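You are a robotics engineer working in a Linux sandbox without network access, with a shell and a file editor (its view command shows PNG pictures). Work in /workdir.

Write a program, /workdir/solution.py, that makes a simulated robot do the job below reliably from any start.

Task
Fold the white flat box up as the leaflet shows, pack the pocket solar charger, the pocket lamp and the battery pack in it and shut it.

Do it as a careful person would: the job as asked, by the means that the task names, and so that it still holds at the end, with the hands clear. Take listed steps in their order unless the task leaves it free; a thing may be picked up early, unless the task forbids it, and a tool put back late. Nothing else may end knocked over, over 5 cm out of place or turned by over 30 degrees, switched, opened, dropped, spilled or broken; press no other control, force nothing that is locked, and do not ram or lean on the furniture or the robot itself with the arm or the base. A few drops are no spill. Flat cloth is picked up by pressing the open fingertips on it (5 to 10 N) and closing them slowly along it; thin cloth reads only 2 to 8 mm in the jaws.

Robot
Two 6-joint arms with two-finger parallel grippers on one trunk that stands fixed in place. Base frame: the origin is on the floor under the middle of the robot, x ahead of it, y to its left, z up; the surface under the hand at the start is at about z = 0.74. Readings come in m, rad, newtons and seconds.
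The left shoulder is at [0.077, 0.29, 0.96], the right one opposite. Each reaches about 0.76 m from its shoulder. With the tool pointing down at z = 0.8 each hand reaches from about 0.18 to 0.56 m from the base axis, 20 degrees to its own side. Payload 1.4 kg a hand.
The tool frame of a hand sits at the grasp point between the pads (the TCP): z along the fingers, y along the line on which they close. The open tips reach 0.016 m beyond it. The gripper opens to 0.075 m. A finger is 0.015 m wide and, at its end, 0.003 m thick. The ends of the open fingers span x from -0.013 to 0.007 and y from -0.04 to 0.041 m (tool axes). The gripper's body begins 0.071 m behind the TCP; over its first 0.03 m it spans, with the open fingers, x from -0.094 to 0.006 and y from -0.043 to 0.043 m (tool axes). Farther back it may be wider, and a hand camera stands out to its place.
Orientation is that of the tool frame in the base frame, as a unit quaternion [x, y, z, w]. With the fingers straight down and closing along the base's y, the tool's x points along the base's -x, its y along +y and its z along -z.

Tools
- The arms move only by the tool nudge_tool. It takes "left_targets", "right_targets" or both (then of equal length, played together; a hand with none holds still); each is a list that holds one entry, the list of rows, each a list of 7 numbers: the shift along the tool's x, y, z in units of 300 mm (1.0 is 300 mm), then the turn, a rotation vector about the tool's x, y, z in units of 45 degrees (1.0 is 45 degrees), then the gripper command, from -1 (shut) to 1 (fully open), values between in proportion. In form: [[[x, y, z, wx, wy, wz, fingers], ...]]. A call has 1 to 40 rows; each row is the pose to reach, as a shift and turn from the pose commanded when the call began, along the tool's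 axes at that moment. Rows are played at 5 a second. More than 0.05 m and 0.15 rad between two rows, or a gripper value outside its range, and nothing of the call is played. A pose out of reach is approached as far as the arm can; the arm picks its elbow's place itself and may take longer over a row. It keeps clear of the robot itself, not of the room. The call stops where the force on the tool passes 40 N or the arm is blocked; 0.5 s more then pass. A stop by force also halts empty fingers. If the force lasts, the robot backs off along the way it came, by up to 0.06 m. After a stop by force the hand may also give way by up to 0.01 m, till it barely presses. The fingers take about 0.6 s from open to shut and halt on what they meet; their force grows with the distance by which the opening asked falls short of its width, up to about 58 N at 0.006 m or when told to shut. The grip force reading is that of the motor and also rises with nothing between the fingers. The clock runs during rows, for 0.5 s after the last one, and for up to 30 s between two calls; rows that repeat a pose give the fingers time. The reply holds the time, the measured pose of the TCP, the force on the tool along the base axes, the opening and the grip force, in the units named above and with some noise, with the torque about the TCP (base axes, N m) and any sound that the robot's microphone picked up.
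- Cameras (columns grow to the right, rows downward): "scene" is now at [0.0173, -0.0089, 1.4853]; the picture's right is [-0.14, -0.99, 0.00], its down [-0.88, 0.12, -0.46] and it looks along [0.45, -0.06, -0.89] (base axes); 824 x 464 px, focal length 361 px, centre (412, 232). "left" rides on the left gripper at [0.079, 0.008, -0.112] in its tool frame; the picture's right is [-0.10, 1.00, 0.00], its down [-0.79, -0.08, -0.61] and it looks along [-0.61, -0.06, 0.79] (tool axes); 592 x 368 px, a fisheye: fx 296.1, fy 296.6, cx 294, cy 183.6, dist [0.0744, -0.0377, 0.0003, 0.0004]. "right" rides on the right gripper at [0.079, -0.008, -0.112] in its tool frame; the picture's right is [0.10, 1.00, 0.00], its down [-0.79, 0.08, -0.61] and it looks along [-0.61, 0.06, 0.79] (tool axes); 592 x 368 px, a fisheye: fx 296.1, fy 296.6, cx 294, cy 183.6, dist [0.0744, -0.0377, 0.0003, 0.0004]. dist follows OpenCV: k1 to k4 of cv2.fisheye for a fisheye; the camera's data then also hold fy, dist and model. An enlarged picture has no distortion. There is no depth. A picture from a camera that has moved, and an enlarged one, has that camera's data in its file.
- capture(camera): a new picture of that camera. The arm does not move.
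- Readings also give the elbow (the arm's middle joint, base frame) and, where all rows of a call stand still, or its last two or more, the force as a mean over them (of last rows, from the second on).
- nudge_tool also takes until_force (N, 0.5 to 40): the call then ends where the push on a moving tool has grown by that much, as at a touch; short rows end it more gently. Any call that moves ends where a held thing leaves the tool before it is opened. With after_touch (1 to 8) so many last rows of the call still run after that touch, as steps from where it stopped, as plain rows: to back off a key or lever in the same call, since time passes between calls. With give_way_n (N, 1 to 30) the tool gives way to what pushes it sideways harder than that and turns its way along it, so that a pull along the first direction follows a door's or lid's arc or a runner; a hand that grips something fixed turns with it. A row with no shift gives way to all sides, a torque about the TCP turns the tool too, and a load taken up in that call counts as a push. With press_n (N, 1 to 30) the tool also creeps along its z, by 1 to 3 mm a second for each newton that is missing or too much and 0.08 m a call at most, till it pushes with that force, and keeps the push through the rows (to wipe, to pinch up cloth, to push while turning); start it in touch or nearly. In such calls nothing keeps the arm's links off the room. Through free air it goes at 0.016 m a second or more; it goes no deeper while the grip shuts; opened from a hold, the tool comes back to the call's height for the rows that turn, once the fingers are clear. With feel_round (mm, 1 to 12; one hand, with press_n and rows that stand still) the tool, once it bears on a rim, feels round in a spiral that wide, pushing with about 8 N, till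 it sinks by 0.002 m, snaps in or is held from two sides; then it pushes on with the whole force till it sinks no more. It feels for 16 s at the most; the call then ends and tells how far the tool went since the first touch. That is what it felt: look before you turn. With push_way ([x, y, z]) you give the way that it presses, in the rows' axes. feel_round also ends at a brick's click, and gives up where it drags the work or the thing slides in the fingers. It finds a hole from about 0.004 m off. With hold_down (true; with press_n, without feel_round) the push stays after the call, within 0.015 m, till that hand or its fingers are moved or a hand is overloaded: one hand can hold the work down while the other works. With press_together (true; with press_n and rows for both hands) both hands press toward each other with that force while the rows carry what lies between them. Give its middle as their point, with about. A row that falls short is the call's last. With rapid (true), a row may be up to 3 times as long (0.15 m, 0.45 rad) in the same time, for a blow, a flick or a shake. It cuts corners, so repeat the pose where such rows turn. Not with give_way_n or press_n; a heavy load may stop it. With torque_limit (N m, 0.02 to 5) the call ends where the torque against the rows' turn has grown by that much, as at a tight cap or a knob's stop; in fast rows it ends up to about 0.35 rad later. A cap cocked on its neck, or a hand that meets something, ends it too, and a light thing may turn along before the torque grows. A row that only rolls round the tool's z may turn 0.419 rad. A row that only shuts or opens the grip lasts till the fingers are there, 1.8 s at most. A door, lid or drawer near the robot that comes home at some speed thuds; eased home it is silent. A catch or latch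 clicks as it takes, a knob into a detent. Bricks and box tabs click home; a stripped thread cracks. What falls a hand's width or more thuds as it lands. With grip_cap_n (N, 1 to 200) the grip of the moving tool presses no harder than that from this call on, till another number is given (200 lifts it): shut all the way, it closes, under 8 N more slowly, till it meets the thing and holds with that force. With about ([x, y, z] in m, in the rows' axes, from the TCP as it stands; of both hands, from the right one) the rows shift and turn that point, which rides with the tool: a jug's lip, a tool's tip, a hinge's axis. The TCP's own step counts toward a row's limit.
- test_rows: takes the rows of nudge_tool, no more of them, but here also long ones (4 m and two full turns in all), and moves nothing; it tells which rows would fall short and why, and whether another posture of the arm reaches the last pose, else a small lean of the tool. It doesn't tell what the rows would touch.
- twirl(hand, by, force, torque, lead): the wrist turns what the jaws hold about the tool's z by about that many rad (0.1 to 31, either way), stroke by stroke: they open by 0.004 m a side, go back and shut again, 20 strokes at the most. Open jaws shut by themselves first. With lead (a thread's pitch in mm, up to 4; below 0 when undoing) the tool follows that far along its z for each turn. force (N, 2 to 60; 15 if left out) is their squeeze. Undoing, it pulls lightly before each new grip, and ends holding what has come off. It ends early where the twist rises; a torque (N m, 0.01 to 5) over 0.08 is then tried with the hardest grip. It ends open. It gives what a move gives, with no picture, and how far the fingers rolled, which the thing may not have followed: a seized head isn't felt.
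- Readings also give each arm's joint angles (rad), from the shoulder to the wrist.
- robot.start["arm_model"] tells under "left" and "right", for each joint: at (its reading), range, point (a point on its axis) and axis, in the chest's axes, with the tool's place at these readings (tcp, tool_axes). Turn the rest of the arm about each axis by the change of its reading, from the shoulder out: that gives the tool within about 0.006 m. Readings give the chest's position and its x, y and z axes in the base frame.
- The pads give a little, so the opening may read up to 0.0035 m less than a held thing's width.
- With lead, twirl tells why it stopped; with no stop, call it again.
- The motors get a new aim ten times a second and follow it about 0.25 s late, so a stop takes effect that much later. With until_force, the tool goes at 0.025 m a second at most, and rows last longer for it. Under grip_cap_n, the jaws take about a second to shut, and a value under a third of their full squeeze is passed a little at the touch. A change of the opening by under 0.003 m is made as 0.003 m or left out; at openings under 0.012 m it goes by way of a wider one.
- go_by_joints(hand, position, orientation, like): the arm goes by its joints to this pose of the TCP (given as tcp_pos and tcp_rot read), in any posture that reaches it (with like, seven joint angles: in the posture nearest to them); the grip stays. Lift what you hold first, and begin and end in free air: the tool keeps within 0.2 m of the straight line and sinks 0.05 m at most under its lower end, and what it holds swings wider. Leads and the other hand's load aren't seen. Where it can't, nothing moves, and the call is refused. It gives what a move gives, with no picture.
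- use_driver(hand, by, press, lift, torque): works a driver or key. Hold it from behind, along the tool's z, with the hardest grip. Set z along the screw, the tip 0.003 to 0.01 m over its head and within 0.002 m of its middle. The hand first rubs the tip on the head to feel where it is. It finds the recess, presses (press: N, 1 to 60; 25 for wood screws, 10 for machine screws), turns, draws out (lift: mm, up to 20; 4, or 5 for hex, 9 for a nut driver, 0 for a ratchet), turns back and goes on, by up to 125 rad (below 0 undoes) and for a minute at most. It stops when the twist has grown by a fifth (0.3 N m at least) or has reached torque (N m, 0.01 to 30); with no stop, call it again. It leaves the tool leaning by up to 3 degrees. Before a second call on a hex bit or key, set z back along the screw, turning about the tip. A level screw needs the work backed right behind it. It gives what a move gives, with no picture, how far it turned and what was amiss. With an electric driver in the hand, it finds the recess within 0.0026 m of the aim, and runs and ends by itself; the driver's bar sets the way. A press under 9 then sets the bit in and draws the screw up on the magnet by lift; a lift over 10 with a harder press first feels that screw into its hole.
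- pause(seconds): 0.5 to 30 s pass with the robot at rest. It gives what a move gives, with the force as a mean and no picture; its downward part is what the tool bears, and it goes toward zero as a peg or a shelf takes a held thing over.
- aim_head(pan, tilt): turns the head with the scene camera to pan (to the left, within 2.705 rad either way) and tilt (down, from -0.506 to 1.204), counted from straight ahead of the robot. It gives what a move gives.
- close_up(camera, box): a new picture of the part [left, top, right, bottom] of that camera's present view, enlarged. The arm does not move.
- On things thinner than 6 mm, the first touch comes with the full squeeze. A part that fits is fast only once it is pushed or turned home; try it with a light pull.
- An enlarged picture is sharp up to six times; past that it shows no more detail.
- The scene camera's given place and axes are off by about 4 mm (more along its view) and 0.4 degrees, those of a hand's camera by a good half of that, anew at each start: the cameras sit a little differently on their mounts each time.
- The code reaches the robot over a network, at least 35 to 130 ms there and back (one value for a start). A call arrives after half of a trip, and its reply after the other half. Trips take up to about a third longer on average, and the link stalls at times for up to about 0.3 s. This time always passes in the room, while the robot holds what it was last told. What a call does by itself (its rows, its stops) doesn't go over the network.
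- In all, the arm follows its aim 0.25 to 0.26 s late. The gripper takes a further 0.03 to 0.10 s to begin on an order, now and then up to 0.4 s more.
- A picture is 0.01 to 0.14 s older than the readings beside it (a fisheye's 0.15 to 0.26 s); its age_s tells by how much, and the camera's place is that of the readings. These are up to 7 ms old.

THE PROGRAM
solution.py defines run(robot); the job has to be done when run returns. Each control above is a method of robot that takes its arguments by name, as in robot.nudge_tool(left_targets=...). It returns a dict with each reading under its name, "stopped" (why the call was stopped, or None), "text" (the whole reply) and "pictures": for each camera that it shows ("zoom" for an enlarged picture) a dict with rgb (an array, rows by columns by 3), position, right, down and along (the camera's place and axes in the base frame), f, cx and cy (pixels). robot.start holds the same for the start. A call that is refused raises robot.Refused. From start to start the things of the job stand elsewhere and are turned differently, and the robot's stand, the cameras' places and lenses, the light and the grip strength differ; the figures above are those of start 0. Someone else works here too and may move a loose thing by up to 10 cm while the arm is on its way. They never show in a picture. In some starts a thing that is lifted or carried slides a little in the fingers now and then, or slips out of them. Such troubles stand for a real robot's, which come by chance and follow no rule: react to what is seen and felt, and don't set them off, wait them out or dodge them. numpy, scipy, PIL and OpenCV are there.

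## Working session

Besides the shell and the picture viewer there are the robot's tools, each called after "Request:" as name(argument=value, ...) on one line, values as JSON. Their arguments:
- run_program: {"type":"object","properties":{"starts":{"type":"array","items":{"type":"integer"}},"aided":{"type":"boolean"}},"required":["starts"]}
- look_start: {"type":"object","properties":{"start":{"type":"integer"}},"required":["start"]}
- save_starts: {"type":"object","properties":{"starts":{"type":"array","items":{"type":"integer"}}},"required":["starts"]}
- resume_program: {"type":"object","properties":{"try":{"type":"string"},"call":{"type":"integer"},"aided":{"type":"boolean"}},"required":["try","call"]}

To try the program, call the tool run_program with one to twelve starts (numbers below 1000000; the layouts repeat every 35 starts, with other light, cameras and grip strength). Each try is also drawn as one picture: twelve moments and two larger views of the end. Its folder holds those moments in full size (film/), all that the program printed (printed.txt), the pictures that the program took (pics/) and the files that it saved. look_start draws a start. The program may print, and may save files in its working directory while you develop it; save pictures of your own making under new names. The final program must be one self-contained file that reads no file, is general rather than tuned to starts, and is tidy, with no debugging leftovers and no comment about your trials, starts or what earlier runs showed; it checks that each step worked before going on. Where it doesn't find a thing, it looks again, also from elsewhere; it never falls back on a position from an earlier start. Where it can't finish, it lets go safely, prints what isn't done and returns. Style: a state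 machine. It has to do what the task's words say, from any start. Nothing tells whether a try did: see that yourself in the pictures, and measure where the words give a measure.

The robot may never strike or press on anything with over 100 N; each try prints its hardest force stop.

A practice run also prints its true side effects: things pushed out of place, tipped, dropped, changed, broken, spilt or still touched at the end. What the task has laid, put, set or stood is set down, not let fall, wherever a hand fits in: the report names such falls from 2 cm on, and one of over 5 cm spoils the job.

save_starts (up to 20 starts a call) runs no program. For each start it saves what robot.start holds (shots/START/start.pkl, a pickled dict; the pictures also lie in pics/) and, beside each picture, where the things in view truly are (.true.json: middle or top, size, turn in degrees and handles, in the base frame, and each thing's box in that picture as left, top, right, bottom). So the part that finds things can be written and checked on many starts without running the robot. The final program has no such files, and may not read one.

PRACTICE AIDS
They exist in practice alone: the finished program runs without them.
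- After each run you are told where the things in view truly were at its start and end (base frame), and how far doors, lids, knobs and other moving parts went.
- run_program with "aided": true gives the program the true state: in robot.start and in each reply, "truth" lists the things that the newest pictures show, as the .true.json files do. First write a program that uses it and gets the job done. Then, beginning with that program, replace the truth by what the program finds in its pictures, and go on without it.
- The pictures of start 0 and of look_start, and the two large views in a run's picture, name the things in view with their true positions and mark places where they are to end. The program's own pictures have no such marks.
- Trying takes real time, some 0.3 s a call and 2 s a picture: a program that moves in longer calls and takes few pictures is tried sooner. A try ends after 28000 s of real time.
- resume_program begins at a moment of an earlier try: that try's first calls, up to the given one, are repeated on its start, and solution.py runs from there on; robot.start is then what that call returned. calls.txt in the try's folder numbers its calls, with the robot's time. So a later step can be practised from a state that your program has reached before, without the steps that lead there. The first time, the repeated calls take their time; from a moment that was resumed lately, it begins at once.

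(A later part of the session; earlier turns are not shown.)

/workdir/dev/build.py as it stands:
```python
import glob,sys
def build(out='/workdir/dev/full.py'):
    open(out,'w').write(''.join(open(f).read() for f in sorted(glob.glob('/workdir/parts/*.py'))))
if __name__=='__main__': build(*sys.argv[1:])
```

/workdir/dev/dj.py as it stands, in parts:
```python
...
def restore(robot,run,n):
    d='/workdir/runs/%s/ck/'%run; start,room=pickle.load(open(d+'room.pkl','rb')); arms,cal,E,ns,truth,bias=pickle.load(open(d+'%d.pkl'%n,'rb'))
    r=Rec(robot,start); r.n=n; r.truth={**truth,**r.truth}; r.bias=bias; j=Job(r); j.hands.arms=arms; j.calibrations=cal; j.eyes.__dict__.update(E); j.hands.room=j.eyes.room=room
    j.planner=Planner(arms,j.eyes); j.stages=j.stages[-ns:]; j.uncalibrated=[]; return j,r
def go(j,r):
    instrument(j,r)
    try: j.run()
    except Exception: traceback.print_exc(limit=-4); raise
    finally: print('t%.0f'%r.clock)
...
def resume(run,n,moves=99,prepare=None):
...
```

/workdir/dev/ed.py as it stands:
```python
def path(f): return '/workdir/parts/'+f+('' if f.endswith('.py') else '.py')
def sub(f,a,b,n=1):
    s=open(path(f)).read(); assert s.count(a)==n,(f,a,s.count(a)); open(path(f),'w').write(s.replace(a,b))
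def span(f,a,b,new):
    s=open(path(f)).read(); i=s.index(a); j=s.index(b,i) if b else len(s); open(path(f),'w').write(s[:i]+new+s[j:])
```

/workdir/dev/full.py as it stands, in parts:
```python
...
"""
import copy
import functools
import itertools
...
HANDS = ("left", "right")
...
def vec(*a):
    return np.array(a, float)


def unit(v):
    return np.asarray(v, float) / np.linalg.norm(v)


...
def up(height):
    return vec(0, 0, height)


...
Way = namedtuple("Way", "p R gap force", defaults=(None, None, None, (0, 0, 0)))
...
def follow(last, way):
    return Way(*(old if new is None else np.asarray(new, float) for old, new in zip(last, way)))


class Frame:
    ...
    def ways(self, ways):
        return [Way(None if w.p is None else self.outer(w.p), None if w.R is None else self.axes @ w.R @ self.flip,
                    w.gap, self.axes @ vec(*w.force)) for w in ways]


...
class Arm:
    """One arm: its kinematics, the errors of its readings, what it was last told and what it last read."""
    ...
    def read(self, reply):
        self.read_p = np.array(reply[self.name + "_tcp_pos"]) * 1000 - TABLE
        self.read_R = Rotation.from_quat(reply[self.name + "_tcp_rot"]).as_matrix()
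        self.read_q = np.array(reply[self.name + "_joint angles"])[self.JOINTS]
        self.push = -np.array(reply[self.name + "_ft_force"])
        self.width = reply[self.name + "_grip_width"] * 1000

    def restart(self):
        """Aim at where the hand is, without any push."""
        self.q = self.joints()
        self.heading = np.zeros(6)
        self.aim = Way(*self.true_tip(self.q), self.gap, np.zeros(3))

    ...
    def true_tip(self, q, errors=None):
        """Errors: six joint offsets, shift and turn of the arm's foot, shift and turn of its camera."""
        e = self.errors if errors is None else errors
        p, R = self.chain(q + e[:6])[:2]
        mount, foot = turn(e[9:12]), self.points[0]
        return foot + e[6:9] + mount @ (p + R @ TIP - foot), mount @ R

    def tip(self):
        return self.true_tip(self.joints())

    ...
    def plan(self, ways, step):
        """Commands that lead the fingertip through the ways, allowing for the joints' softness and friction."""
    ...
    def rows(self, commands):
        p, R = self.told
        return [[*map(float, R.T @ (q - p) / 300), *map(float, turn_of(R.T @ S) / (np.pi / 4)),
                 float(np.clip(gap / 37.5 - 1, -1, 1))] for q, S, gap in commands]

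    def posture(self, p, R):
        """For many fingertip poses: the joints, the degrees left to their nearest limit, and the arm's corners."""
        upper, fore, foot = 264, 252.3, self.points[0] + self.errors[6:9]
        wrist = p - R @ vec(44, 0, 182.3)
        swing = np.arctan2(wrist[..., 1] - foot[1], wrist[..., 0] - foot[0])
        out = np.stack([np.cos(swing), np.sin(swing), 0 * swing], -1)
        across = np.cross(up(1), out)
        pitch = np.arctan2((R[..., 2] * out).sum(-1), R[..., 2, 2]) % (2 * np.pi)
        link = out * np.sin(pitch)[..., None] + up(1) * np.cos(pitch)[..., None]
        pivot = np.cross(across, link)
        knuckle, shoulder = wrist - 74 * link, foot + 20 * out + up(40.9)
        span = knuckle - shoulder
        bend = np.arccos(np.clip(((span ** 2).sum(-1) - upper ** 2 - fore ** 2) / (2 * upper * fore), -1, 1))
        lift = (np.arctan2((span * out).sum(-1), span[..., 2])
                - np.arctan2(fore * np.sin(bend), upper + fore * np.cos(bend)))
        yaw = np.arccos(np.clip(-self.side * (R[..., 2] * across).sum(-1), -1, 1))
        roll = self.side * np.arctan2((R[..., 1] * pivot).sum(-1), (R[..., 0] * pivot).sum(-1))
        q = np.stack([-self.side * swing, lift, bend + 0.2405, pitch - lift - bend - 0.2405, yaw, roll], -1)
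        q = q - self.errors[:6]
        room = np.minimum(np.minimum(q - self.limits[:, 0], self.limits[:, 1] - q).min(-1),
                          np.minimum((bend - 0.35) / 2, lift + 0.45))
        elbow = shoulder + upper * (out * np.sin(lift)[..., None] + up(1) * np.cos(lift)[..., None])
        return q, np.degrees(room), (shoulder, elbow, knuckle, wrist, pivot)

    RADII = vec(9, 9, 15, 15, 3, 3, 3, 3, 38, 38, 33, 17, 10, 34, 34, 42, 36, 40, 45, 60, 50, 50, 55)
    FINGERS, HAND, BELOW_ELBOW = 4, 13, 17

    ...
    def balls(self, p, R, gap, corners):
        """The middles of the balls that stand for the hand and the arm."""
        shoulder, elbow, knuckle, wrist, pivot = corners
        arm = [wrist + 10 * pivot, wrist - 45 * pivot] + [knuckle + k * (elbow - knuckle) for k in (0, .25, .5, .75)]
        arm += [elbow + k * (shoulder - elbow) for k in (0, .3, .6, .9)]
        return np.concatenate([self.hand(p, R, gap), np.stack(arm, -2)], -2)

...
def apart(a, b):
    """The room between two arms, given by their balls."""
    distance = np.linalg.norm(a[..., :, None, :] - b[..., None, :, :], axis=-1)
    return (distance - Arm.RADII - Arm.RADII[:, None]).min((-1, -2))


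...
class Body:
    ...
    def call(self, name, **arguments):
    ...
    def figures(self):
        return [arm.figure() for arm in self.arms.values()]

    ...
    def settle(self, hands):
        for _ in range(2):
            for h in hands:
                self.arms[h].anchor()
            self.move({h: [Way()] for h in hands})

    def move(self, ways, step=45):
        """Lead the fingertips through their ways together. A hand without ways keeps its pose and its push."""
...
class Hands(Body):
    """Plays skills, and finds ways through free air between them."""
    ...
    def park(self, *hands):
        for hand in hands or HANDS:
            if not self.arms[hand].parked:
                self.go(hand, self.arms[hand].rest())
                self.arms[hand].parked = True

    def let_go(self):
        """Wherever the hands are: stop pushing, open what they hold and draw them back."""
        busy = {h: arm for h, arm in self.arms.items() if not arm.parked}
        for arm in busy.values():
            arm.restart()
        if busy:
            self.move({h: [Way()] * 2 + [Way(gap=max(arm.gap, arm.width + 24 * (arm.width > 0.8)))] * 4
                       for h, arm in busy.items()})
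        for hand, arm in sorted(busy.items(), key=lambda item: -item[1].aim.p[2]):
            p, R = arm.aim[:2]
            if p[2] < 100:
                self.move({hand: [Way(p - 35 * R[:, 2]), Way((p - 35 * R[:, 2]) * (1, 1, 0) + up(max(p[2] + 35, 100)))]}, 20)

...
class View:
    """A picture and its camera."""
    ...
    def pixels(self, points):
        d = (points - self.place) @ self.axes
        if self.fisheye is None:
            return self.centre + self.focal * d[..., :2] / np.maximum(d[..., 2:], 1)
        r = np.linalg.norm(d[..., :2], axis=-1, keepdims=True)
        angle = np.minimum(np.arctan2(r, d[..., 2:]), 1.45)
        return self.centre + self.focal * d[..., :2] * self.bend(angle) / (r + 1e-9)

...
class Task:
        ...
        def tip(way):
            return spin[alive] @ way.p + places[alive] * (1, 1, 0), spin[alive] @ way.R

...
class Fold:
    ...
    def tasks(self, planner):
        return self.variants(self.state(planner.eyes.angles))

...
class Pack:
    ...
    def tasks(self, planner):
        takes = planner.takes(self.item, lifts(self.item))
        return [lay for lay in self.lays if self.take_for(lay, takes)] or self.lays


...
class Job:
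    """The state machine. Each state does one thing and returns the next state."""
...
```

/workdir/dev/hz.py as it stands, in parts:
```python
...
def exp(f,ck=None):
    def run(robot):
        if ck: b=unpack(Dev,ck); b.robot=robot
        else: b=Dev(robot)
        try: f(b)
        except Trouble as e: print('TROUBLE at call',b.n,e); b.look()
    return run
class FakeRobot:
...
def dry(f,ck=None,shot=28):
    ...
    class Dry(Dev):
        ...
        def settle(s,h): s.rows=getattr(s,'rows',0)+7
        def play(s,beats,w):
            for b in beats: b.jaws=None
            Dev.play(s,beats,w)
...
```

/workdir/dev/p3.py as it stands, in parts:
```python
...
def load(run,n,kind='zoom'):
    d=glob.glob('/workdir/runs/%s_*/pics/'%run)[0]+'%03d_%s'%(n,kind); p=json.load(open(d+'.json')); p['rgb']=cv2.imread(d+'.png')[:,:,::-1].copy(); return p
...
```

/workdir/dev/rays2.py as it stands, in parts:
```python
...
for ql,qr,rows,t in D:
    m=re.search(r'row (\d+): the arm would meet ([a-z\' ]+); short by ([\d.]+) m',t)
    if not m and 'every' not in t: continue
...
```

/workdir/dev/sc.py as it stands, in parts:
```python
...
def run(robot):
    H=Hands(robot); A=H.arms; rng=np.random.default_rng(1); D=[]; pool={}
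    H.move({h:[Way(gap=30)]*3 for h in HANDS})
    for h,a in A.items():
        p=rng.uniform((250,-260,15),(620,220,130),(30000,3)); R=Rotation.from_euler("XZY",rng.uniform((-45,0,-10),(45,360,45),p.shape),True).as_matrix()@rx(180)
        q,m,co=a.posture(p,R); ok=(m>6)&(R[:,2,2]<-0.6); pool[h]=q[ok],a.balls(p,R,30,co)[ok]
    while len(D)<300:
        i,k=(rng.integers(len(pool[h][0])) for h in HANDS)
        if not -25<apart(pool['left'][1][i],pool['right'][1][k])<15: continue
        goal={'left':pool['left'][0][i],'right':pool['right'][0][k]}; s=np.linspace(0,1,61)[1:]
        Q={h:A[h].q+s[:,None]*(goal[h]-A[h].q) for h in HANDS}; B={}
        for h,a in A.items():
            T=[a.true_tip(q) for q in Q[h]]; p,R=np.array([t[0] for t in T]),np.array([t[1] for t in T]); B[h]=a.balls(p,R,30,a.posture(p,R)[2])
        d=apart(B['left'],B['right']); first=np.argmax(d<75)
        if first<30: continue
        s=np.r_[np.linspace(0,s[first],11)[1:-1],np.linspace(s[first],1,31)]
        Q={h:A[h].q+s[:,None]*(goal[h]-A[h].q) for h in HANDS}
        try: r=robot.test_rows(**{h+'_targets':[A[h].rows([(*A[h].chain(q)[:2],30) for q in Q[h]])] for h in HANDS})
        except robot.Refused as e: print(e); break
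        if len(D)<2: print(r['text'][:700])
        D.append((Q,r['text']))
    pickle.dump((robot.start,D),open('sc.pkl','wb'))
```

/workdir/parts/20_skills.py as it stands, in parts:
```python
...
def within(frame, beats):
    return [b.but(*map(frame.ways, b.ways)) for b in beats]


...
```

```bash
cd /workdir/dev; cat > t1.py <<'E'
from hz import *
import re
st,D=pickle.load(open('../runs/149_start158/sc.pkl','rb')); A={h:Arm(h,st) for h in HANDS}
from collections import Counter
print(Counter(re.sub(r'[\d.]+','N',t)[:150] for _,t in D).most_common(6))
print([t for _,t in D if 'meet' in t][:3])
def balls(a,Q):
    T=[a.true_tip(q) for q in Q]; p,R=np.array([t[0] for t in T]),np.array([t[1] for t in T]); return a.balls(p,R,30,a.posture(p,R)[2])
out=[]
for Q,t in D:
    m=re.search(r'row (\d+): the arm would meet',t)
    if m:
        k=int(m.group(1))-1; a,b=(balls(A[h],Q[h][k:k+1])[0] for h in HANDS); d=np.linalg.norm(a[:,None]-b,axis=-1)-Arm.RADII-Arm.RADII[:,None]
        out.append((round(d.min()),k,*map(int,np.unravel_index(d.argmin(),d.shape))))
print(len(out),sorted(out)[::-1][:90])
E
python3 t1.py
```

```text
[('every row is in reach', 273), ('right hand would fall short: row N, N, N (row N: the arm would meet the other arm; short by N m and N rad; no clear posture reaches the last pose from', 4), ('left hand would fall short: row N (row N: the arm would meet the other arm; short by N m and N rad; another posture of the arm reaches the last pose)', 2), ('right hand would fall short: row N, N (row N: the arm would meet the other arm; short by N m and N rad; no clear posture reaches the last pose from he', 2), ('right hand would fall short: row N, N, N, N, N (row N: the arm would meet the other arm; short by N m and N rad; no clear posture reaches the last pos',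 2), ('right hand would fall short: row N, N, N, N, N, N, N (row N: the arm would meet the other arm; short by N m and N rad; no clear posture reaches the la', 2)]
['left hand would fall short: row 35 (row 35: the arm would meet the other arm; short by 0.005 m and 0.017 rad; another posture of the arm reaches the last pose)', 'left hand would fall short: row 40 (row 40: the arm would meet the other arm; short by 0.004 m and 0.017 rad; another posture of the arm reaches the last pose)', 'right hand would fall short: row 39, 40 (row 39: the arm would meet the other arm; short by 0.004 m and 0.0 rad; no clear posture reaches the last pose from here)']
27 [(26, 29, 14, 14), (21, 33, 1, 8), (20, 37, 11, 9), (20, 32, 6, 14), (18, 37, 7, 14), (14, 35, 14, 5), (14, 34, 4, 14), (11, 37, 4, 9), (7, 35, 11, 15), (6, 32, 9, 14), (5, 35, 11, 14), (4, 30, 14, 11), (4, 30, 11, 14), (3, 34, 15, 11), (2, 38, 11, 15), (1, 34, 14, 11), (0, 38, 3, 0), (0, 35, 11, 15), (-3, 37, 11, 5), (-5, 37, 9, 14), (-6, 39, 14, 11), (-6, 35, 11, 14), (-6, 33, 13, 11), (-7, 32, 11, 14), (-8, 36, 11, 14), (-9, 36, 14, 11), (-11, 34, 14, 11)]
```

```bash
cd /workdir/dev; cat >> t1.py <<'E'
def frames(a,q):
    p,R=a.true_tip(q); _,_,(sh,el,kn,wr,pv)=a.posture(p,R); link=unit(wr-kn); return p,R,wr,np.c_[link,pv,np.cross(link,pv)*a.side]
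for Q,t in D:
    m=re.search(r'row (\d+): the arm would meet',t)
    if m:
        k=int(m.group(1))-1; B=[balls(A[h],Q[h][k:k+1])[0] for h in HANDS]; d=np.linalg.norm(B[0][:,None]-B[1],axis=-1)-Arm.RADII-Arm.RADII[:,None]
        if d.min()<5: continue
        ij=np.unravel_index(d.argmin(),d.shape); txt=''
        for s in (0,1):
            p,R,wr,F=frames(A[HANDS[s]],Q[HANDS[s]][k]); me,ot=B[s][ij[s]],B[1-s][ij[1-s]]; c=ot+unit(me-ot)*Arm.RADII[ij[1-s]]
            txt+=' | %d %s'%(ij[s],(c-wr)@F if ij[s]>=13 else (c-p)@R)
        print(round(d.min()),txt)
import dj
class R0: 
    start={}; Refused=Exception
j,r=dj.restore(R0,'148_start158',379) if os.path.exists('../runs/148_start158/ck/379.pkl') else None
st=[s for s in j.stages[0] if s.name=='bend up the right wing'] or [s for s in j.stages[1] if s.name=='bend up the right wing']
T=st[0].tasks(j.planner)[23]; box=j.eyes.box; A=j.hands.arms
beats=within(box,T.beats); last=[Way(),Way()]
for n,b in enumerate(beats[:7]):
    for role in (0,1):
        for w in b.ways[role]: last[role]=follow(last[role],w)
    if last[0].p is not None:
        B=[A[h].balls(*w[:3],A[h].posture(*w[:2])[2]) for h,w in zip(T.hands,last)]; d=np.linalg.norm(B[0][:,None]-B[1],axis=-1)-Arm.RADII-Arm.RADII[:,None]
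        print(n,d.min().round(),np.unravel_index(d.argmin(),d.shape),last[1].p)
for z in (28,38,48,58,68,98):
    p=last[1].p*(1,1,0)+up(z); B[1]=A['left'].balls(p,last[1].R,36,A['left'].posture(p,last[1].R)[2]); d=np.linalg.norm(B[0][:,None]-B[1],axis=-1)-Arm.RADII-Arm.RADII[:,None]
    ij=np.unravel_index(d.argmin(),d.shape); print(z,d.min().round(),ij,B[0][ij[0]],B[1][ij[1]])
E
python3 t1.py | tail -n +4
```

```text
20  | 6 [-92.1 -61.1 -99.4] | 14 [ 10.4 -98.1  -0.1]
6  | 9 [-110.3  -15.8  -78.4] | 14 [ 10.3 -77.2 -21. ]
21  | 1 [ -8.  -41.5   6.3] | 8 [-27.   58.6 -84.3]
18  | 7 [-109.8   46.4  -84.4] | 14 [-16.5 -86.5 -26.1]
20  | 11 [ 102.2  -32.4 -137.1] | 9 [ -69.2   54.9 -102.9]
7  | 11 [  81.9  -23.4 -140.5] | 15 [-68.5 -18.7 -45. ]
26  | 14 [ -2.8 -78.6 -50. ] | 14 [ 23.  -75.8 -46.5]
14  | 14 [ 22.6 -85.5 -13.3] | 5 [ 16.9  47.2 -97.2]
14  | 4 [ 14.1 -52.3 -86.3] | 14 [ -7.2 -81.5 -30.3]
11  | 4 [  7.3 -51.1 -97. ] | 9 [-96.6 -32.1 -59.6]
2 61.0 (np.int64(19), np.int64(14)) [ 344.5 -124.2   55.5]
3 43.0 (np.int64(18), np.int64(14)) [ 344.5 -124.2   55.5]
4 43.0 (np.int64(18), np.int64(14)) [ 344.5 -124.2   55.5]
5 51.0 (np.int64(17), np.int64(14)) [ 344.5 -124.2   26.5]
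6 32.0 (np.int64(17), np.int64(9)) [ 344.5 -124.2   97. ]
28 50.0 (np.int64(18), np.int64(14)) [ 359.  -227.3  297.1] [ 341.8 -117.6  230.7]
38 45.0 (np.int64(18), np.int64(14)) [ 359.  -227.3  297.1] [ 341.8 -117.6  240.7]
48 41.0 (np.int64(18), np.int64(14)) [ 359.  -227.3  297.1] [ 341.8 -117.6  250.7]
58 38.0 (np.int64(18), np.int64(14)) [ 359.  -227.3  297.1] [ 341.8 -117.6  260.7]
68 35.0 (np.int64(18), np.int64(14)) [ 359.  -227.3  297.1] [ 341.8 -117.6  270.7]
98 31.0 (np.int64(17), np.int64(9)) [ 412.6 -213.4  266.9] [ 356.4 -142.6  205.9]
```

```bash
cd /workdir/dev; python3 - <<'E'
s=open('sc.py').read()
s=s.replace("if not -25<apart(pool['left'][1][i],pool['right'][1][k])<15: continue","""x=np.linalg.norm(pool['left'][1][i][:,None]-pool['right'][1][k],axis=-1)-Arm.RADII-Arm.RADII[:,None]
        if x.min()>-45 or (len(D)%2 and min(x[15:].min(),x[:,15:].min())>-45): continue""").replace('len(D)<300','len(D)<500').replace('default_rng(1)','default_rng(2)').replace("first<30","first<20").replace("if len(D)<2: print(r['text'][:700])","")
open('sc.py','w').write(s)
E
cd ..; python3 -c "import solution"
```

```text
(no output)
```

Request:
run_program(starts=[158], aided=true)

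```text
start 158: the program ran to its end; ended at 2228 s after 501 calls; force stops 0; side effects: none; picture: runs/150_start158/film.png
truly, at the start (base frame, m): white flat box middle [0.495, -0.134, 0.741], turned -98.0 degrees; pocket solar charger middle [0.273, 0.127, 0.748], turned 144.0 degrees; white flat box inside top [0.496, -0.134, 0.743], turned -98.0 degrees; pocket lamp middle [0.341, 0.042, 0.749], turned 85.0 degrees; battery pack middle [0.542, 0.073, 0.749], turned 59.0 degrees; white flat box inner wall middle [0.365, -0.116, 0.741], turned to -0.0 degrees (shut 90.0, open 0.0); white flat box wall top middle [0.391, -0.12, 0.741], turned to -0.0 degrees (shut 90.0, open 0.0); white flat box left front ear middle [0.43, -0.005, 0.741], turned to -0.0 degrees (shut 90.0, open 0.0); white flat box front wall middle [0.416, -0.123, 0.741], turned to -0.0 degrees (shut 90.0, open 0.0); white flat box right front ear middle [0.397, -0.241, 0.741], turned to -0.0 degrees (shut 90.0, open 0.0); white flat box left side middle [0.511, -0.016, 0.741], turned to 0.0 degrees (shut 90.0, open 0.0); white flat box right side middle [0.478, -0.252, 0.741], turned to 0.0 degrees (shut 90.0, open 0.0); white flat box back wall middle [0.573, -0.145, 0.741], turned to -0.0 degrees (shut 90.0, open 0.0); white flat box right back ear middle [0.556, -0.263, 0.741], turned to 0.0 degrees (shut 90.0, open 0.0); white flat box left back ear middle [0.589, -0.027, 0.741], turned to 0.0 degrees (shut 90.0, open 0.0); white flat box lid middle [0.646, -0.155, 0.741], turned to -0.0 degrees (shut 90.0, open 0.0)
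truly, at the end (base frame, m): white flat box middle [0.495, -0.134, 0.741], turned -98.0 degrees; pocket solar charger middle [0.273, 0.127, 0.748], turned 144.0 degrees; white flat box inside top [0.496, -0.134, 0.743], turned -98.0 degrees; pocket lamp middle [0.341, 0.042, 0.749], turned 85.0 degrees; battery pack middle [0.542, 0.073, 0.749], turned 59.0 degrees; white flat box inner wall middle [0.365, -0.116, 0.741], turned to -0.0 degrees (shut 90.0, open 0.0); white flat box wall top middle [0.391, -0.12, 0.741], turned to -0.0 degrees (shut 90.0, open 0.0); white flat box left front ear middle [0.43, -0.005, 0.741], turned to -0.0 degrees (shut 90.0, open 0.0); white flat box front wall middle [0.416, -0.123, 0.741], turned to -0.0 degrees (shut 90.0, open 0.0); white flat box right front ear middle [0.397, -0.241, 0.741], turned to -0.0 degrees (shut 90.0, open 0.0); white flat box left side middle [0.511, -0.016, 0.741], turned to 0.0 degrees (shut 90.0, open 0.0); white flat box right side middle [0.478, -0.252, 0.741], turned to 0.0 degrees (shut 90.0, open 0.0); white flat box back wall middle [0.573, -0.145, 0.741], turned to -0.0 degrees (shut 90.0, open 0.0); white flat box right back ear middle [0.556, -0.263, 0.741], turned to 0.0 degrees (shut 90.0, open 0.0); white flat box left back ear middle [0.589, -0.027, 0.741], turned to 0.0 degrees (shut 90.0, open 0.0); white flat box lid middle [0.646, -0.155, 0.741], turned to -0.0 degrees (shut 90.0, open 0.0)
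truly, parts that move: white flat box inner wall turns from 90 (shut) to 0 (open) degrees: -0 at the start, -0 to -0 on the way, -0 at the end; white flat box wall top turns from 90 (shut) to 0 (open) degrees: -0 at the start, -0 to -0 on the way, -0 at the end; white flat box left front ear turns from 90 (shut) to 0 (open) degrees: -0 at the start, -0 to -0 on the way, -0 at the end; white flat box front wall turns from 90 (shut) to 0 (open) degrees: -0 at the start, -0 to -0 on the way, -0 at the end; white flat box right front ear turns from 90 (shut) to 0 (open) degrees: -0 at the start, -0 to -0 on the way, -0 at the end; white flat box left side turns from 90 (shut) to 0 (open) degrees: 0 at the start, 0 to 0 on the way, 0 at the end; white flat box right side turns from 90 (shut) to 0 (open) degrees: 0 at the start, 0 to 0 on the way, 0 at the end; white flat box back wall turns from 90 (shut) to 0 (open) degrees: -0 at the start, -0 to -0 on the way, -0 at the end
```

```bash
cd /workdir/dev; cat > t1.py <<'E'
from hz import *
import re
from collections import Counter
S=[]
for f in ('149','150'):
    st,D=pickle.load(open('../runs/%s_start158/sc.pkl'%f,'rb')); A={h:Arm(h,st) for h in HANDS}
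    for Q,t in D:
        m=re.findall(r'row (\d+): the arm would meet the other',t); o=re.findall(r'row (\d+): (?!the arm would meet the other)',t)
        k=min(map(int,m))-1 if m else None
        if o and (k is None or min(map(int,o))-1<k): continue
        if k is not None and k<10: continue
        S.append(([Q[h][k if k is not None else -1] for h in HANDS],[Q[h][k-1] for h in HANDS] if k is not None else None))
print(len(S),sum(s[1] is not None for s in S))
def links(a,q):
    p,R=a.true_tip(q); _,_,(sh,el,kn,wr,pv)=a.posture(p,R); link=unit(wr-kn); ac=np.cross(link,pv); f=unit(kn-el); u=unit(el-sh)
    return [(p,R),(wr,np.c_[link,pv,ac]),(el,np.c_[f,np.cross(ac,f),ac]),(sh,np.c_[u,np.cross(ac,u),ac])],a.balls(p,R,30,(sh,el,kn,wr,pv))
hit=[[links(A[h],(q+q0)/2) for h,q,q0 in zip(HANDS,*s)] for s in S if s[1] is not None]
free=[[links(A[h],q) for h,q in zip(HANDS,s[0])] for s in S if s[1] is None]
pickle.dump((hit,free),open('/tmp/sc.pkl','wb'))
out=[]
for L,R in hit:
    d=np.linalg.norm(L[1][:,None]-R[1],axis=-1)-Arm.RADII-Arm.RADII[:,None]; out.append((round(d.min()),*sorted(map(int,np.unravel_index(d.argmin(),d.shape)))))
print(np.percentile([o[0] for o in out],[1,10,25,50,75,90,99])); print(sorted(out)[::-1][:50])
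E
python3 t1.py
```

```text
800 338
[-47.6 -28.   -7.8   5.   17.   24.   32.3]
[(35, 14, 14), (34, 14, 14), (33, 14, 15), (33, 5, 9), (31, 14, 15), (31, 14, 15), (30, 14, 15), (30, 14, 15), (30, 14, 14), (30, 14, 14), (29, 14, 14), (29, 5, 8), (29, 5, 6), (28, 14, 15), (28, 14, 14), (28, 14, 14), (28, 14, 14), (28, 6, 9), (27, 14, 15), (27, 14, 15), (27, 14, 15), (27, 14, 14), (27, 14, 14), (26, 14, 15), (26, 2, 9), (25, 14, 14), (25, 14, 14), (25, 9, 14), (24, 14, 15), (24, 14, 15), (24, 14, 15), (24, 14, 15), (24, 14, 15), (24, 9, 14), (24, 9, 14), (24, 9, 14), (23, 14, 15), (23, 14, 15), (23, 14, 15), (23, 14, 15), (23, 7, 14), (23, 6, 8), (22, 14, 15), (22, 14, 15), (22, 14, 15), (22, 14, 14), (22, 9, 14), (22, 8, 9), (22, 7, 14), (22, 1, 8)]
```

```bash
cd /workdir/dev; cat > t1.py <<'E'
from hz import *
hit,free=pickle.load(open('/tmp/sc.pkl','rb'))
def pack(S): return [(np.array([[f[0] for f in s[k][0]] for s in S]),np.array([[f[1] for f in s[k][0]] for s in S])) for k in (0,1)]
Hh,Ff=pack(hit),pack(free)
L,B=hit[0][0]
link=[0]*13+[1,1,2,2,2,2,3,3,3,3]; x0=np.array([[*((b-L[l][0])@L[l][1]),r] for b,l,r in zip(B,link,Arm.RADII)])
print(x0[13:])
def gaps(x,link,S,soft=0):
    P=[]
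    for k,(o,R) in enumerate(S):
        P.append(o[:,link]+np.einsum('nbij,bj->nbi',R[:,link],x[:,:3]*([1,1,1])))
    d=np.linalg.norm(P[0][:,:,None]-P[1][:,None],axis=-1)-x[:,3]-x[:,3,None]
    d=d.reshape(len(d),-1)
    return d.min(1) if not soft else d.min(1)-soft*np.log(np.exp(-(d-d.min(1,keepdims=True))/soft).sum(1))
# replace ball 14 by two symmetric corner balls, free 13..18, camera
def model(y):
    x=x0.copy(); x[13]=(y[0],y[1],0,y[2]); x[14]=(y[3],y[4],y[5],y[6]); x[15]=(y[7],y[8],0,y[9]); x[16,1],x[16,3],x[17,1],x[17,3],x[18,1],x[18,3]=y[10:16]
    x[11]=(y[16],0,y[17],y[18]); x[12]=(y[19],0,y[20],y[21]); x[8,3],x[9,3],x[10,3]=y[22:25]; x[4:8,3]=y[25]
    return np.r_[x,[x[14]*(1,1,-1,1)]],link+[1]
y0=np.r_[0,10,34,0,-50,10,30,252,0,42,0,36,0,40,0,45,85,-136,17,30,-136,10,38,38,33,3.]
def res(y):
    x,l=model(y); h=gaps(x,l,Hh,1)-y[-1]; f=gaps(x,l,Ff,1)-y[-1]
    return np.r_[np.where(h>0,h,0.45*h)/4,np.minimum(f,0)/9,(y[:-1]-y0)/8,(y[-1]-12)/2]
r=optimize.least_squares(res,np.r_[y0,12],loss='soft_l1',max_nfev=40); x,l=model(r.x); print(r.x[-1]); print(np.c_[np.arange(len(x)),x][8:])
for xx,ll in((x0,link),(x,l)): print(np.percentile(gaps(xx,ll,Hh),[1,10,25,50,75,90,99,100]),np.percentile(gaps(xx,ll,Ff),[1,10,25,50]))
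E
time timeout 200 python3 t1.py
```

```text
[[ -0.   10.    0.   34. ]
 [ -0.  -45.    0.   34. ]
 [252.3   0.    0.   42. ]
 [189.2  -0.    0.   36. ]
 [126.2   0.    0.   40. ]
 [ 63.1   0.    0.   45. ]
 [264.    0.    0.   60. ]
 [184.8   0.    0.   50. ]
 [105.6  -0.   -0.   50. ]
 [ 26.4   0.   -0.   55. ]]
-11.502182204887859
[[   8.   -25.    -0.   -85.     8.1]
 [   9.   -70.    -0.   -85.     9.7]
 [  10.   -44.    -0.  -130.    17.5]
 [  11.   100.5    0.  -145.1   15.8]
 [  12.    39.6    0.  -159.5   23.4]
 [  13.   -11.9   24.2    0.    13.3]
 [  14.    24.4  -85.7  101.5   23.6]
 [  15.   344.5   25.3    0.    19.8]
 [  16.   189.2   13.2    0.    36.8]
 [  17.   126.2   -3.4    0.    29.7]
 [  18.    63.1    0.     0.    45. ]
 [  19.   264.     0.     0.    60. ]
 [  20.   184.8    0.     0.    50. ]
 [  21.   105.6   -0.    -0.    50. ]
 [  22.    26.4    0.    -0.    55. ]
 [  23.    24.4  -85.7 -101.5   23.6]]
[-47.5 -27.8  -7.5   5.4  17.1  23.7  32.2  35. ] [-64.2 -54.  -48.7 -10.1]
[-30.9 -22.6 -17.7 -13.6  -9.2  -5.5  11.6  16.3] [-31.4 -20.  -13.9  -8.3]
real	0m23.221s
user	0m19.988s
sys	0m6.868s
```

```bash
cd /workdir/dev; cat > t1.py <<'E'
from hz import *
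import re
from collections import Counter
st,D=pickle.load(open('../runs/150_start158/sc.pkl','rb'))
print(Counter(re.sub(r'(N, )+','',re.sub(r'[\d.]+','N',t))[:95] for _,t in D).most_common(8))
hit,free=pickle.load(open('/tmp/sc.pkl','rb'))
for S in (free,hit):
    C={}
    for L,R in S:
        d=np.linalg.norm(L[1][:,None]-R[1],axis=-1)-Arm.RADII-Arm.RADII[:,None]; C.setdefault(tuple(sorted(map(int,np.unravel_index(d.argmin(),d.shape)))),[]).append(d.min())
    print([(k,len(v),int(min(v)),int(np.median(v)),int(max(v))) for k,v in sorted(C.items(),key=lambda kv:-len(kv[1]))[:22]])
E
python3 t1.py
```

```text
[('right hand would fall short: row N (row N: the arm would meet the other arm; short by N m and N', 202), ('every row is in reach', 189), ('left hand would fall short: row N (row N: the arm would meet the other arm; short by N m and N ', 109)]
[((14, 15), 65, -63, -50, -44), ((9, 11), 64, -50, -1, 13), ((11, 14), 51, -47, 3, 14), ((8, 9), 39, -69, -50, 7), ((11, 15), 24, -52, -46, 12), ((8, 11), 20, -50, -16, 14), ((9, 14), 17, -66, -50, 11), ((9, 9), 17, -67, -49, 14), ((9, 15), 17, -62, -51, -45), ((11, 11), 13, -10, 7, 13), ((3, 11), 10, -18, 2, 14), ((0, 9), 8, -3, 8, 13), ((2, 9), 7, -46, 10, 15), ((0, 3), 7, -13, 0, 6), ((7, 11), 6, -1, 9, 13), ((5, 9), 5, -14, 0, 14), ((6, 11), 5, -10, 12, 14), ((4, 9), 5, 0, 4, 14), ((7, 14), 5, 6, 11, 11), ((0, 1), 5, 2, 10, 14), ((11, 13), 5, -18, -5, 14), ((6, 14), 5, -3, 12, 14)]
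[((14, 15), 79, 0, 17, 32), ((8, 9), 30, -51, -27, 22), ((9, 14), 27, -10, 0, 24), ((9, 9), 19, -47, -23, 18), ((7, 14), 16, -3, 14, 23), ((14, 14), 13, 22, 27, 34), ((11, 14), 12, -20, -5, 5), ((4, 14), 11, -5, 6, 20), ((2, 9), 10, -38, -1, 25), ((6, 8), 9, -35, 3, 23), ((11, 15), 8, -2, 0, 9), ((6, 14), 8, -4, 4, 20), ((4, 9), 8, -32, 4, 13), ((2, 8), 8, -37, -18, -7), ((6, 9), 8, -22, 0, 27), ((8, 8), 7, -47, -37, 5), ((5, 14), 6, -6, 8, 14), ((11, 11), 5, -17, 10, 20), ((4, 8), 5, -29, -10, 15), ((8, 14), 4, 14, 15, 19), ((5, 9), 4, -4, 5, 33), ((2, 4), 4, -5, 2, 5)]
```

```bash
cd /workdir/dev; cat > sc2.py <<'E'
from dj import *
def run(robot):
    j,r=restore(robot,'148_start158',379); box=j.eyes.box; E={h:a.errors for h,a in j.hands.arms.items()}
    st=[s for g in j.stages for s in g if s.name=='bend up the right wing'][0]; T=st.tasks(j.planner)[23]
    H=Hands(robot); A=H.arms
    for h in HANDS: A[h].errors=E[h]; A[h].restart()
    last=[Way(),Way()]
    for b in within(box,T.beats)[:6]:
        for role in (0,1):
            for w in b.ways[role]: last[role]=follow(last[role],w)
    H.park(); H.go('left',last[1]._replace(gap=36)); H.go('right',last[0]._replace(p=last[0].p+up(40))); H.move({'right':[last[0]]}); H.settle(HANDS)
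    p=last[1].p; ways=[Way(p+up(z)) for z in range(3,75,3)]
    print(robot.test_rows(left_targets=[A['left'].rows(A['left'].plan(ways,45)[0])])['text'][:300])
    try: H.move({'left':ways})
    except Trouble as e: print(e)
    print(A['left'].tip()[0],A['right'].tip()[0],[np.degrees(a.read_q) for a in A.values()]); B=H.figures(); d=np.linalg.norm(B[0][:,None]-B[1],axis=-1)-Arm.RADII-Arm.RADII[:,None]; print(d.min(),np.unravel_index(d.argmin(),d.shape))
    H.call('aim_head',pan=-0.3,tilt=1.1); H.call('capture',camera='scene'); z=H.call('close_up',camera='scene',box=[260,100,660,325])['pictures']['zoom']; v=View(z); im=z['rgb'].copy()
    for balls in B:
        for b,rad in zip(balls,Arm.RADII): cv2.circle(im,tuple(map(int,v.pixels(b))),int(rad*v.focal[0]/((b-v.place)@v.axes[:,2])),(0,255,0),1)
    cv2.imwrite('/workdir/pics/m1.png',im[:,:,::-1])
E
cat > ../solution.py <<'E'
import sys; sys.path.insert(0,'/workdir/dev')
from sc2 import *
E
cd ..; python3 -c "import solution"
```

```text
(no output)
```

Request:
run_program(starts=[158], aided=true)

```text
start 158: the program ran to its end; ended at 23 s after 12 calls; force stops 0; side effects: none; picture: runs/151_start158/film.png
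truly, at the start (base frame, m): white flat box middle [0.495, -0.134, 0.741], turned -98.0 degrees; pocket solar charger middle [0.273, 0.127, 0.748], turned 144.0 degrees; white flat box inside top [0.496, -0.134, 0.743], turned -98.0 degrees; pocket lamp middle [0.341, 0.042, 0.749], turned 85.0 degrees; battery pack middle [0.542, 0.073, 0.749], turned 59.0 degrees; white flat box inner wall middle [0.365, -0.116, 0.741], turned to -0.0 degrees (shut 90.0, open 0.0); white flat box wall top middle [0.391, -0.12, 0.741], turned to -0.0 degrees (shut 90.0, open 0.0); white flat box left front ear middle [0.43, -0.005, 0.741], turned to -0.0 degrees (shut 90.0, open 0.0); white flat box front wall middle [0.416, -0.123, 0.741], turned to -0.0 degrees (shut 90.0, open 0.0); white flat box right front ear middle [0.397, -0.241, 0.741], turned to -0.0 degrees (shut 90.0, open 0.0); white flat box left side middle [0.511, -0.016, 0.741], turned to 0.0 degrees (shut 90.0, open 0.0); white flat box right side middle [0.478, -0.252, 0.741], turned to 0.0 degrees (shut 90.0, open 0.0); white flat box back wall middle [0.573, -0.145, 0.741], turned to -0.0 degrees (shut 90.0, open 0.0); white flat box right back ear middle [0.556, -0.263, 0.741], turned to 0.0 degrees (shut 90.0, open 0.0); white flat box left back ear middle [0.589, -0.027, 0.741], turned to 0.0 degrees (shut 90.0, open 0.0); white flat box lid middle [0.646, -0.155, 0.741], turned to -0.0 degrees (shut 90.0, open 0.0)
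truly, at the end (base frame, m): white flat box middle [0.495, -0.134, 0.741], turned -98.0 degrees; pocket solar charger middle [0.273, 0.127, 0.748], turned 144.0 degrees; white flat box inside top [0.496, -0.134, 0.743], turned -98.0 degrees; pocket lamp middle [0.341, 0.042, 0.749], turned 85.0 degrees; battery pack middle [0.542, 0.073, 0.749], turned 59.0 degrees; white flat box left back ear middle [0.589, -0.027, 0.741], turned to 0.0 degrees (shut 90.0, open 0.0); white flat box inner wall middle [0.365, -0.116, 0.741], turned to -0.0 degrees (shut 90.0, open 0.0); white flat box left side middle [0.511, -0.016, 0.741], turned to 0.0 degrees (shut 90.0, open 0.0); white flat box wall top middle [0.391, -0.12, 0.741], turned to -0.0 degrees (shut 90.0, open 0.0); white flat box front wall middle [0.416, -0.123, 0.741], turned to -0.0 degrees (shut 90.0, open 0.0); white flat box back wall middle [0.573, -0.145, 0.741], turned to -0.0 degrees (shut 90.0, open 0.0); white flat box left lid wing middle [0.664, -0.049, 0.741], turned to 0.0 degrees (shut 90.0, open 0.0); white flat box left front ear middle [0.43, -0.005, 0.741], turned to -0.0 degrees (shut 90.0, open 0.0); white flat box lid middle [0.646, -0.155, 0.741], turned to -0.0 degrees (shut 90.0, open 0.0); white flat box right front ear middle [0.397, -0.241, 0.741], turned to -0.0 degrees (shut 90.0, open 0.0); white flat box lid flap middle [0.715, -0.165, 0.741], turned to 0.0 degrees (shut 90.0, open 0.0)
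truly, parts that move: white flat box inner wall turns from 90 (shut) to 0 (open) degrees: -0 at the start, -0 to -0 on the way, -0 at the end; white flat box wall top turns from 90 (shut) to 0 (open) degrees: -0 at the start, -0 to -0 on the way, -0 at the end; white flat box left front ear turns from 90 (shut) to 0 (open) degrees: -0 at the start, -0 to -0 on the way, -0 at the end; white flat box front wall turns from 90 (shut) to 0 (open) degrees: -0 at the start, -0 to -0 on the way, -0 at the end; white flat box right front ear turns from 90 (shut) to 0 (open) degrees: -0 at the start, -0 to -0 on the way, -0 at the end; white flat box left side turns from 90 (shut) to 0 (open) degrees: 0 at the start, 0 to 0 on the way, 0 at the end; white flat box right side turns from 90 (shut) to 0 (open) degrees: 0 at the start, 0 to 0 on the way, 0 at the end; white flat box back wall turns from 90 (shut) to 0 (open) degrees: -0 at the start, -0 to -0 on the way, -0 at the end
left hand would fall short: row 8, 9, 10, 11, 12, 13, 14, 15, 16, 17, 18, 19, 20, 21, 22, 23, 24 (row 8: the arm would meet the other arm; short by 0.004 m and 0.0 rad; no clear posture reaches the last pose from here; it does with the tool turned by [-0.122, 0.192, -0.122] rad about the base axes)
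[ 346.  -122.1   45.9] [551.9 -41.1  14.6] [array([55.1, 44.7, 84.3, 22.7, 89.1, -1.3]), array([14.5, 65.9, 65.6, 17.2, 46.3,  7.9])]
43.05619862489078 (np.int64(14), np.int64(18))
```

View /workdir/pics/m1.png

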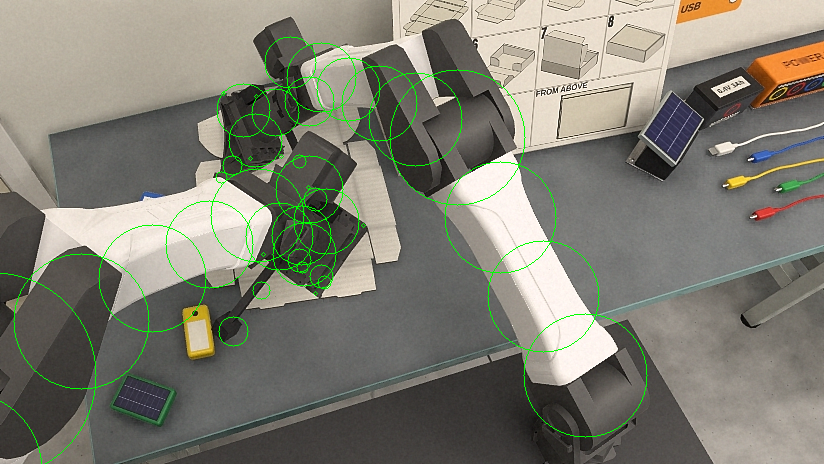

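```bash
cd /workdir/dev; cat > t0.py <<'E'
from ed import *
sub('10_base','''        elbow = shoulder + upper * (out * np.sin(lift)[..., None] + up(1) * np.cos(lift)[..., None])
        return q, np.degrees(room), (shoulder, elbow, knuckle, wrist, pivot)

    RADII = vec(9, 9, 15, 15, 3, 3, 3, 3, 38, 38, 33, 17, 10, 34, 34, 42, 36, 40, 45, 60, 50, 50, 55)
''','''        elbow, crook = shoulder + upper * toward(lift), knuckle - 245 * toward(lift + bend + 0.2405)
        return q, np.degrees(room), (shoulder, elbow, crook, knuckle, wrist, pivot)

    RADII = vec(9, 9, 15, 15, 3, 3, 3, 3, 38, 38, 33, 17, 10, 34, 41, 44, 38, 44, 62, 66, 50, 50, 55)
''')
sub('10_base','''        link = out * np.sin(pitch)[..., None] + up(1) * np.cos(pitch)[..., None]
        pivot = np.cross(across, link)
        knuckle, shoulder = wrist - 74 * link, foot + 20 * out + up(40.9)
''','''
        def toward(angle):
            return out * np.sin(angle)[..., None] + up(1) * np.cos(angle)[..., None]

        pivot = np.cross(across, toward(pitch))
        knuckle, shoulder = wrist - 74 * toward(pitch), foot + 20 * out + up(40.9)
''')
sub('10_base','''        shoulder, elbow, knuckle, wrist, pivot = corners
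        arm = [wrist + 10 * pivot, wrist - 45 * pivot] + [knuckle + k * (elbow - knuckle) for k in (0, .25, .5, .75)]
''','''        shoulder, elbow, crook, knuckle, wrist, pivot = corners
        arm = [wrist + 10 * pivot, wrist - 54 * pivot] + [knuckle + k * (crook - knuckle) for k in (0, .25, .5, .78)]
''')
span('25_play','        for hand, arm in sorted(busy.items()','    def play(','''        for hand in 2 * sorted(busy, key=lambda h: -busy[h].aim.p[2]):
            with contextlib.suppress(Trouble):
                self.draw_back(hand)

    def draw_back(self, hand):
        p, R = self.arms[hand].aim[:2]
        if p[2] < 95:
            back = p - 35 * R[:, 2]
            self.move({hand: [Way(back), Way(np.maximum(back, (-np.inf, -np.inf, 100)))]}, 20)
        self.park(hand)

''')
sub('10_base','import copy\n','import contextlib\nimport copy\n')
E
python3 t0.py; python3 build.py; cat > t1.py <<'E'
from hz import *
import re
out=[]
for f in ('149','150'):
    st,D=pickle.load(open('../runs/%s_start158/sc.pkl'%f,'rb')); A={h:Arm(h,st) for h in HANDS}
    for Q,t in D:
        m=re.findall(r'row (\d+): the arm would meet the other',t)
        if not m or int(m[0])<11: continue
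        k=int(m[0])-1; B=[]
        for h in HANDS:
            p,R=A[h].true_tip((Q[h][k]+Q[h][k-1])/2); B.append(A[h].balls(p,R,30,A[h].posture(p,R)[2]))
        d=np.linalg.norm(B[0][:,None]-B[1],axis=-1)-Arm.RADII-Arm.RADII[:,None]; out.append((round(d.min()),*sorted(map(int,np.unravel_index(d.argmin(),d.shape)))))
print(np.percentile([o[0] for o in out],[1,10,25,50,75,90,99])); print(sorted(out)[::-1][:40])
B=[]
for h,q in zip(HANDS,([55.1, 44.7, 84.3, 22.7, 89.1, -1.3],[14.5, 65.9, 65.6, 17.2, 46.3,  7.9])):
    p,R=A[h].true_tip(np.radians(q)); B.append(A[h].balls(p,R,30,A[h].posture(p,R)[2]))
print(apart(*B))
E
python3 t1.py
```

```text
[-47.6 -28.  -13.   -4.    4.    8.   12. ]
[(12, 14, 14), (12, 14, 14), (12, 14, 14), (12, 14, 14), (12, 14, 14), (12, 9, 14), (11, 14, 15), (11, 14, 14), (11, 14, 14), (11, 14, 14), (11, 14, 14), (11, 14, 14), (11, 7, 14), (11, 7, 14), (10, 14, 14), (10, 14, 14), (10, 14, 14), (10, 14, 14), (10, 14, 14), (10, 14, 14), (10, 14, 14), (10, 9, 14), (9, 14, 15), (9, 14, 14), (9, 14, 14), (9, 14, 14), (9, 14, 14), (9, 14, 14), (9, 14, 14), (9, 8, 14), (9, 7, 14), (8, 14, 15), (8, 14, 15), (8, 14, 15), (8, 14, 14), (8, 14, 14), (8, 14, 14), (8, 14, 14), (8, 14, 14), (8, 14, 14)]
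20.870399864315274
```

```bash
cd /workdir/dev; sed -i 's/34, 41, 44, 38, 44, 62, 66, 50, 50, 55)/34, 43, 44, 38, 48, 72, 70, 50, 50, 55)/' ../parts/10_base.py; python3 build.py; python3 t1.py | cut -c1-100; mkdir -p /tmp/simcopy; cp full.py /tmp/simcopy/; cat > bg.sh <<'E'
#!/bin/bash
# offline planner check on a frozen copy, one core
rm -rf /tmp/simcopy; mkdir /tmp/simcopy; cd /workdir/dev; cp full.py sim.py /tmp/simcopy/; sed "s#sys.path.insert(0,'/workdir/dev')#sys.path.insert(0,'/tmp/simcopy')#" hz.py > /tmp/simcopy/hz.py
cd /tmp/simcopy; sed -i 's/Pool(2)/Pool(1)/' sim.py; OMP_NUM_THREADS=1 nohup nice -n 15 python3 sim.py "$@" > /tmp/sim.txt 2>&1 &
E
chmod +x bg.sh; ./bg.sh 18 32 13 22 23 24 25 26 27 28 29 30 31 34 0 1 2 3 4 5 6 7 8 9 10 11 12 14 15 16 17 19 20 21
cat > ../solution.py <<'E'
import sys; sys.path.insert(0,'/workdir/dev')
from dj import *
Job.MOST_TROUBLES=4
run=resume('148_start158',379)
E
cd ..; python3 -c "import solution"
```

```text
[-47.6 -28.  -14.   -6.    1.    5.    8. ]
[(10, 9, 14), (9, 14, 14), (8, 14, 14), (8, 14, 14), (8, 14, 14), (8, 14, 14), (8, 14, 14), (8, 14, 
8.870399864315274
```

```bash
cat > /workdir/solution.py <<'E'
import sys; sys.path.insert(0,'/workdir/dev')
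from dj import *
Job.MOST_TROUBLES=5
E
cd /workdir; python3 -c "import solution"
```

```text
(no output)
```

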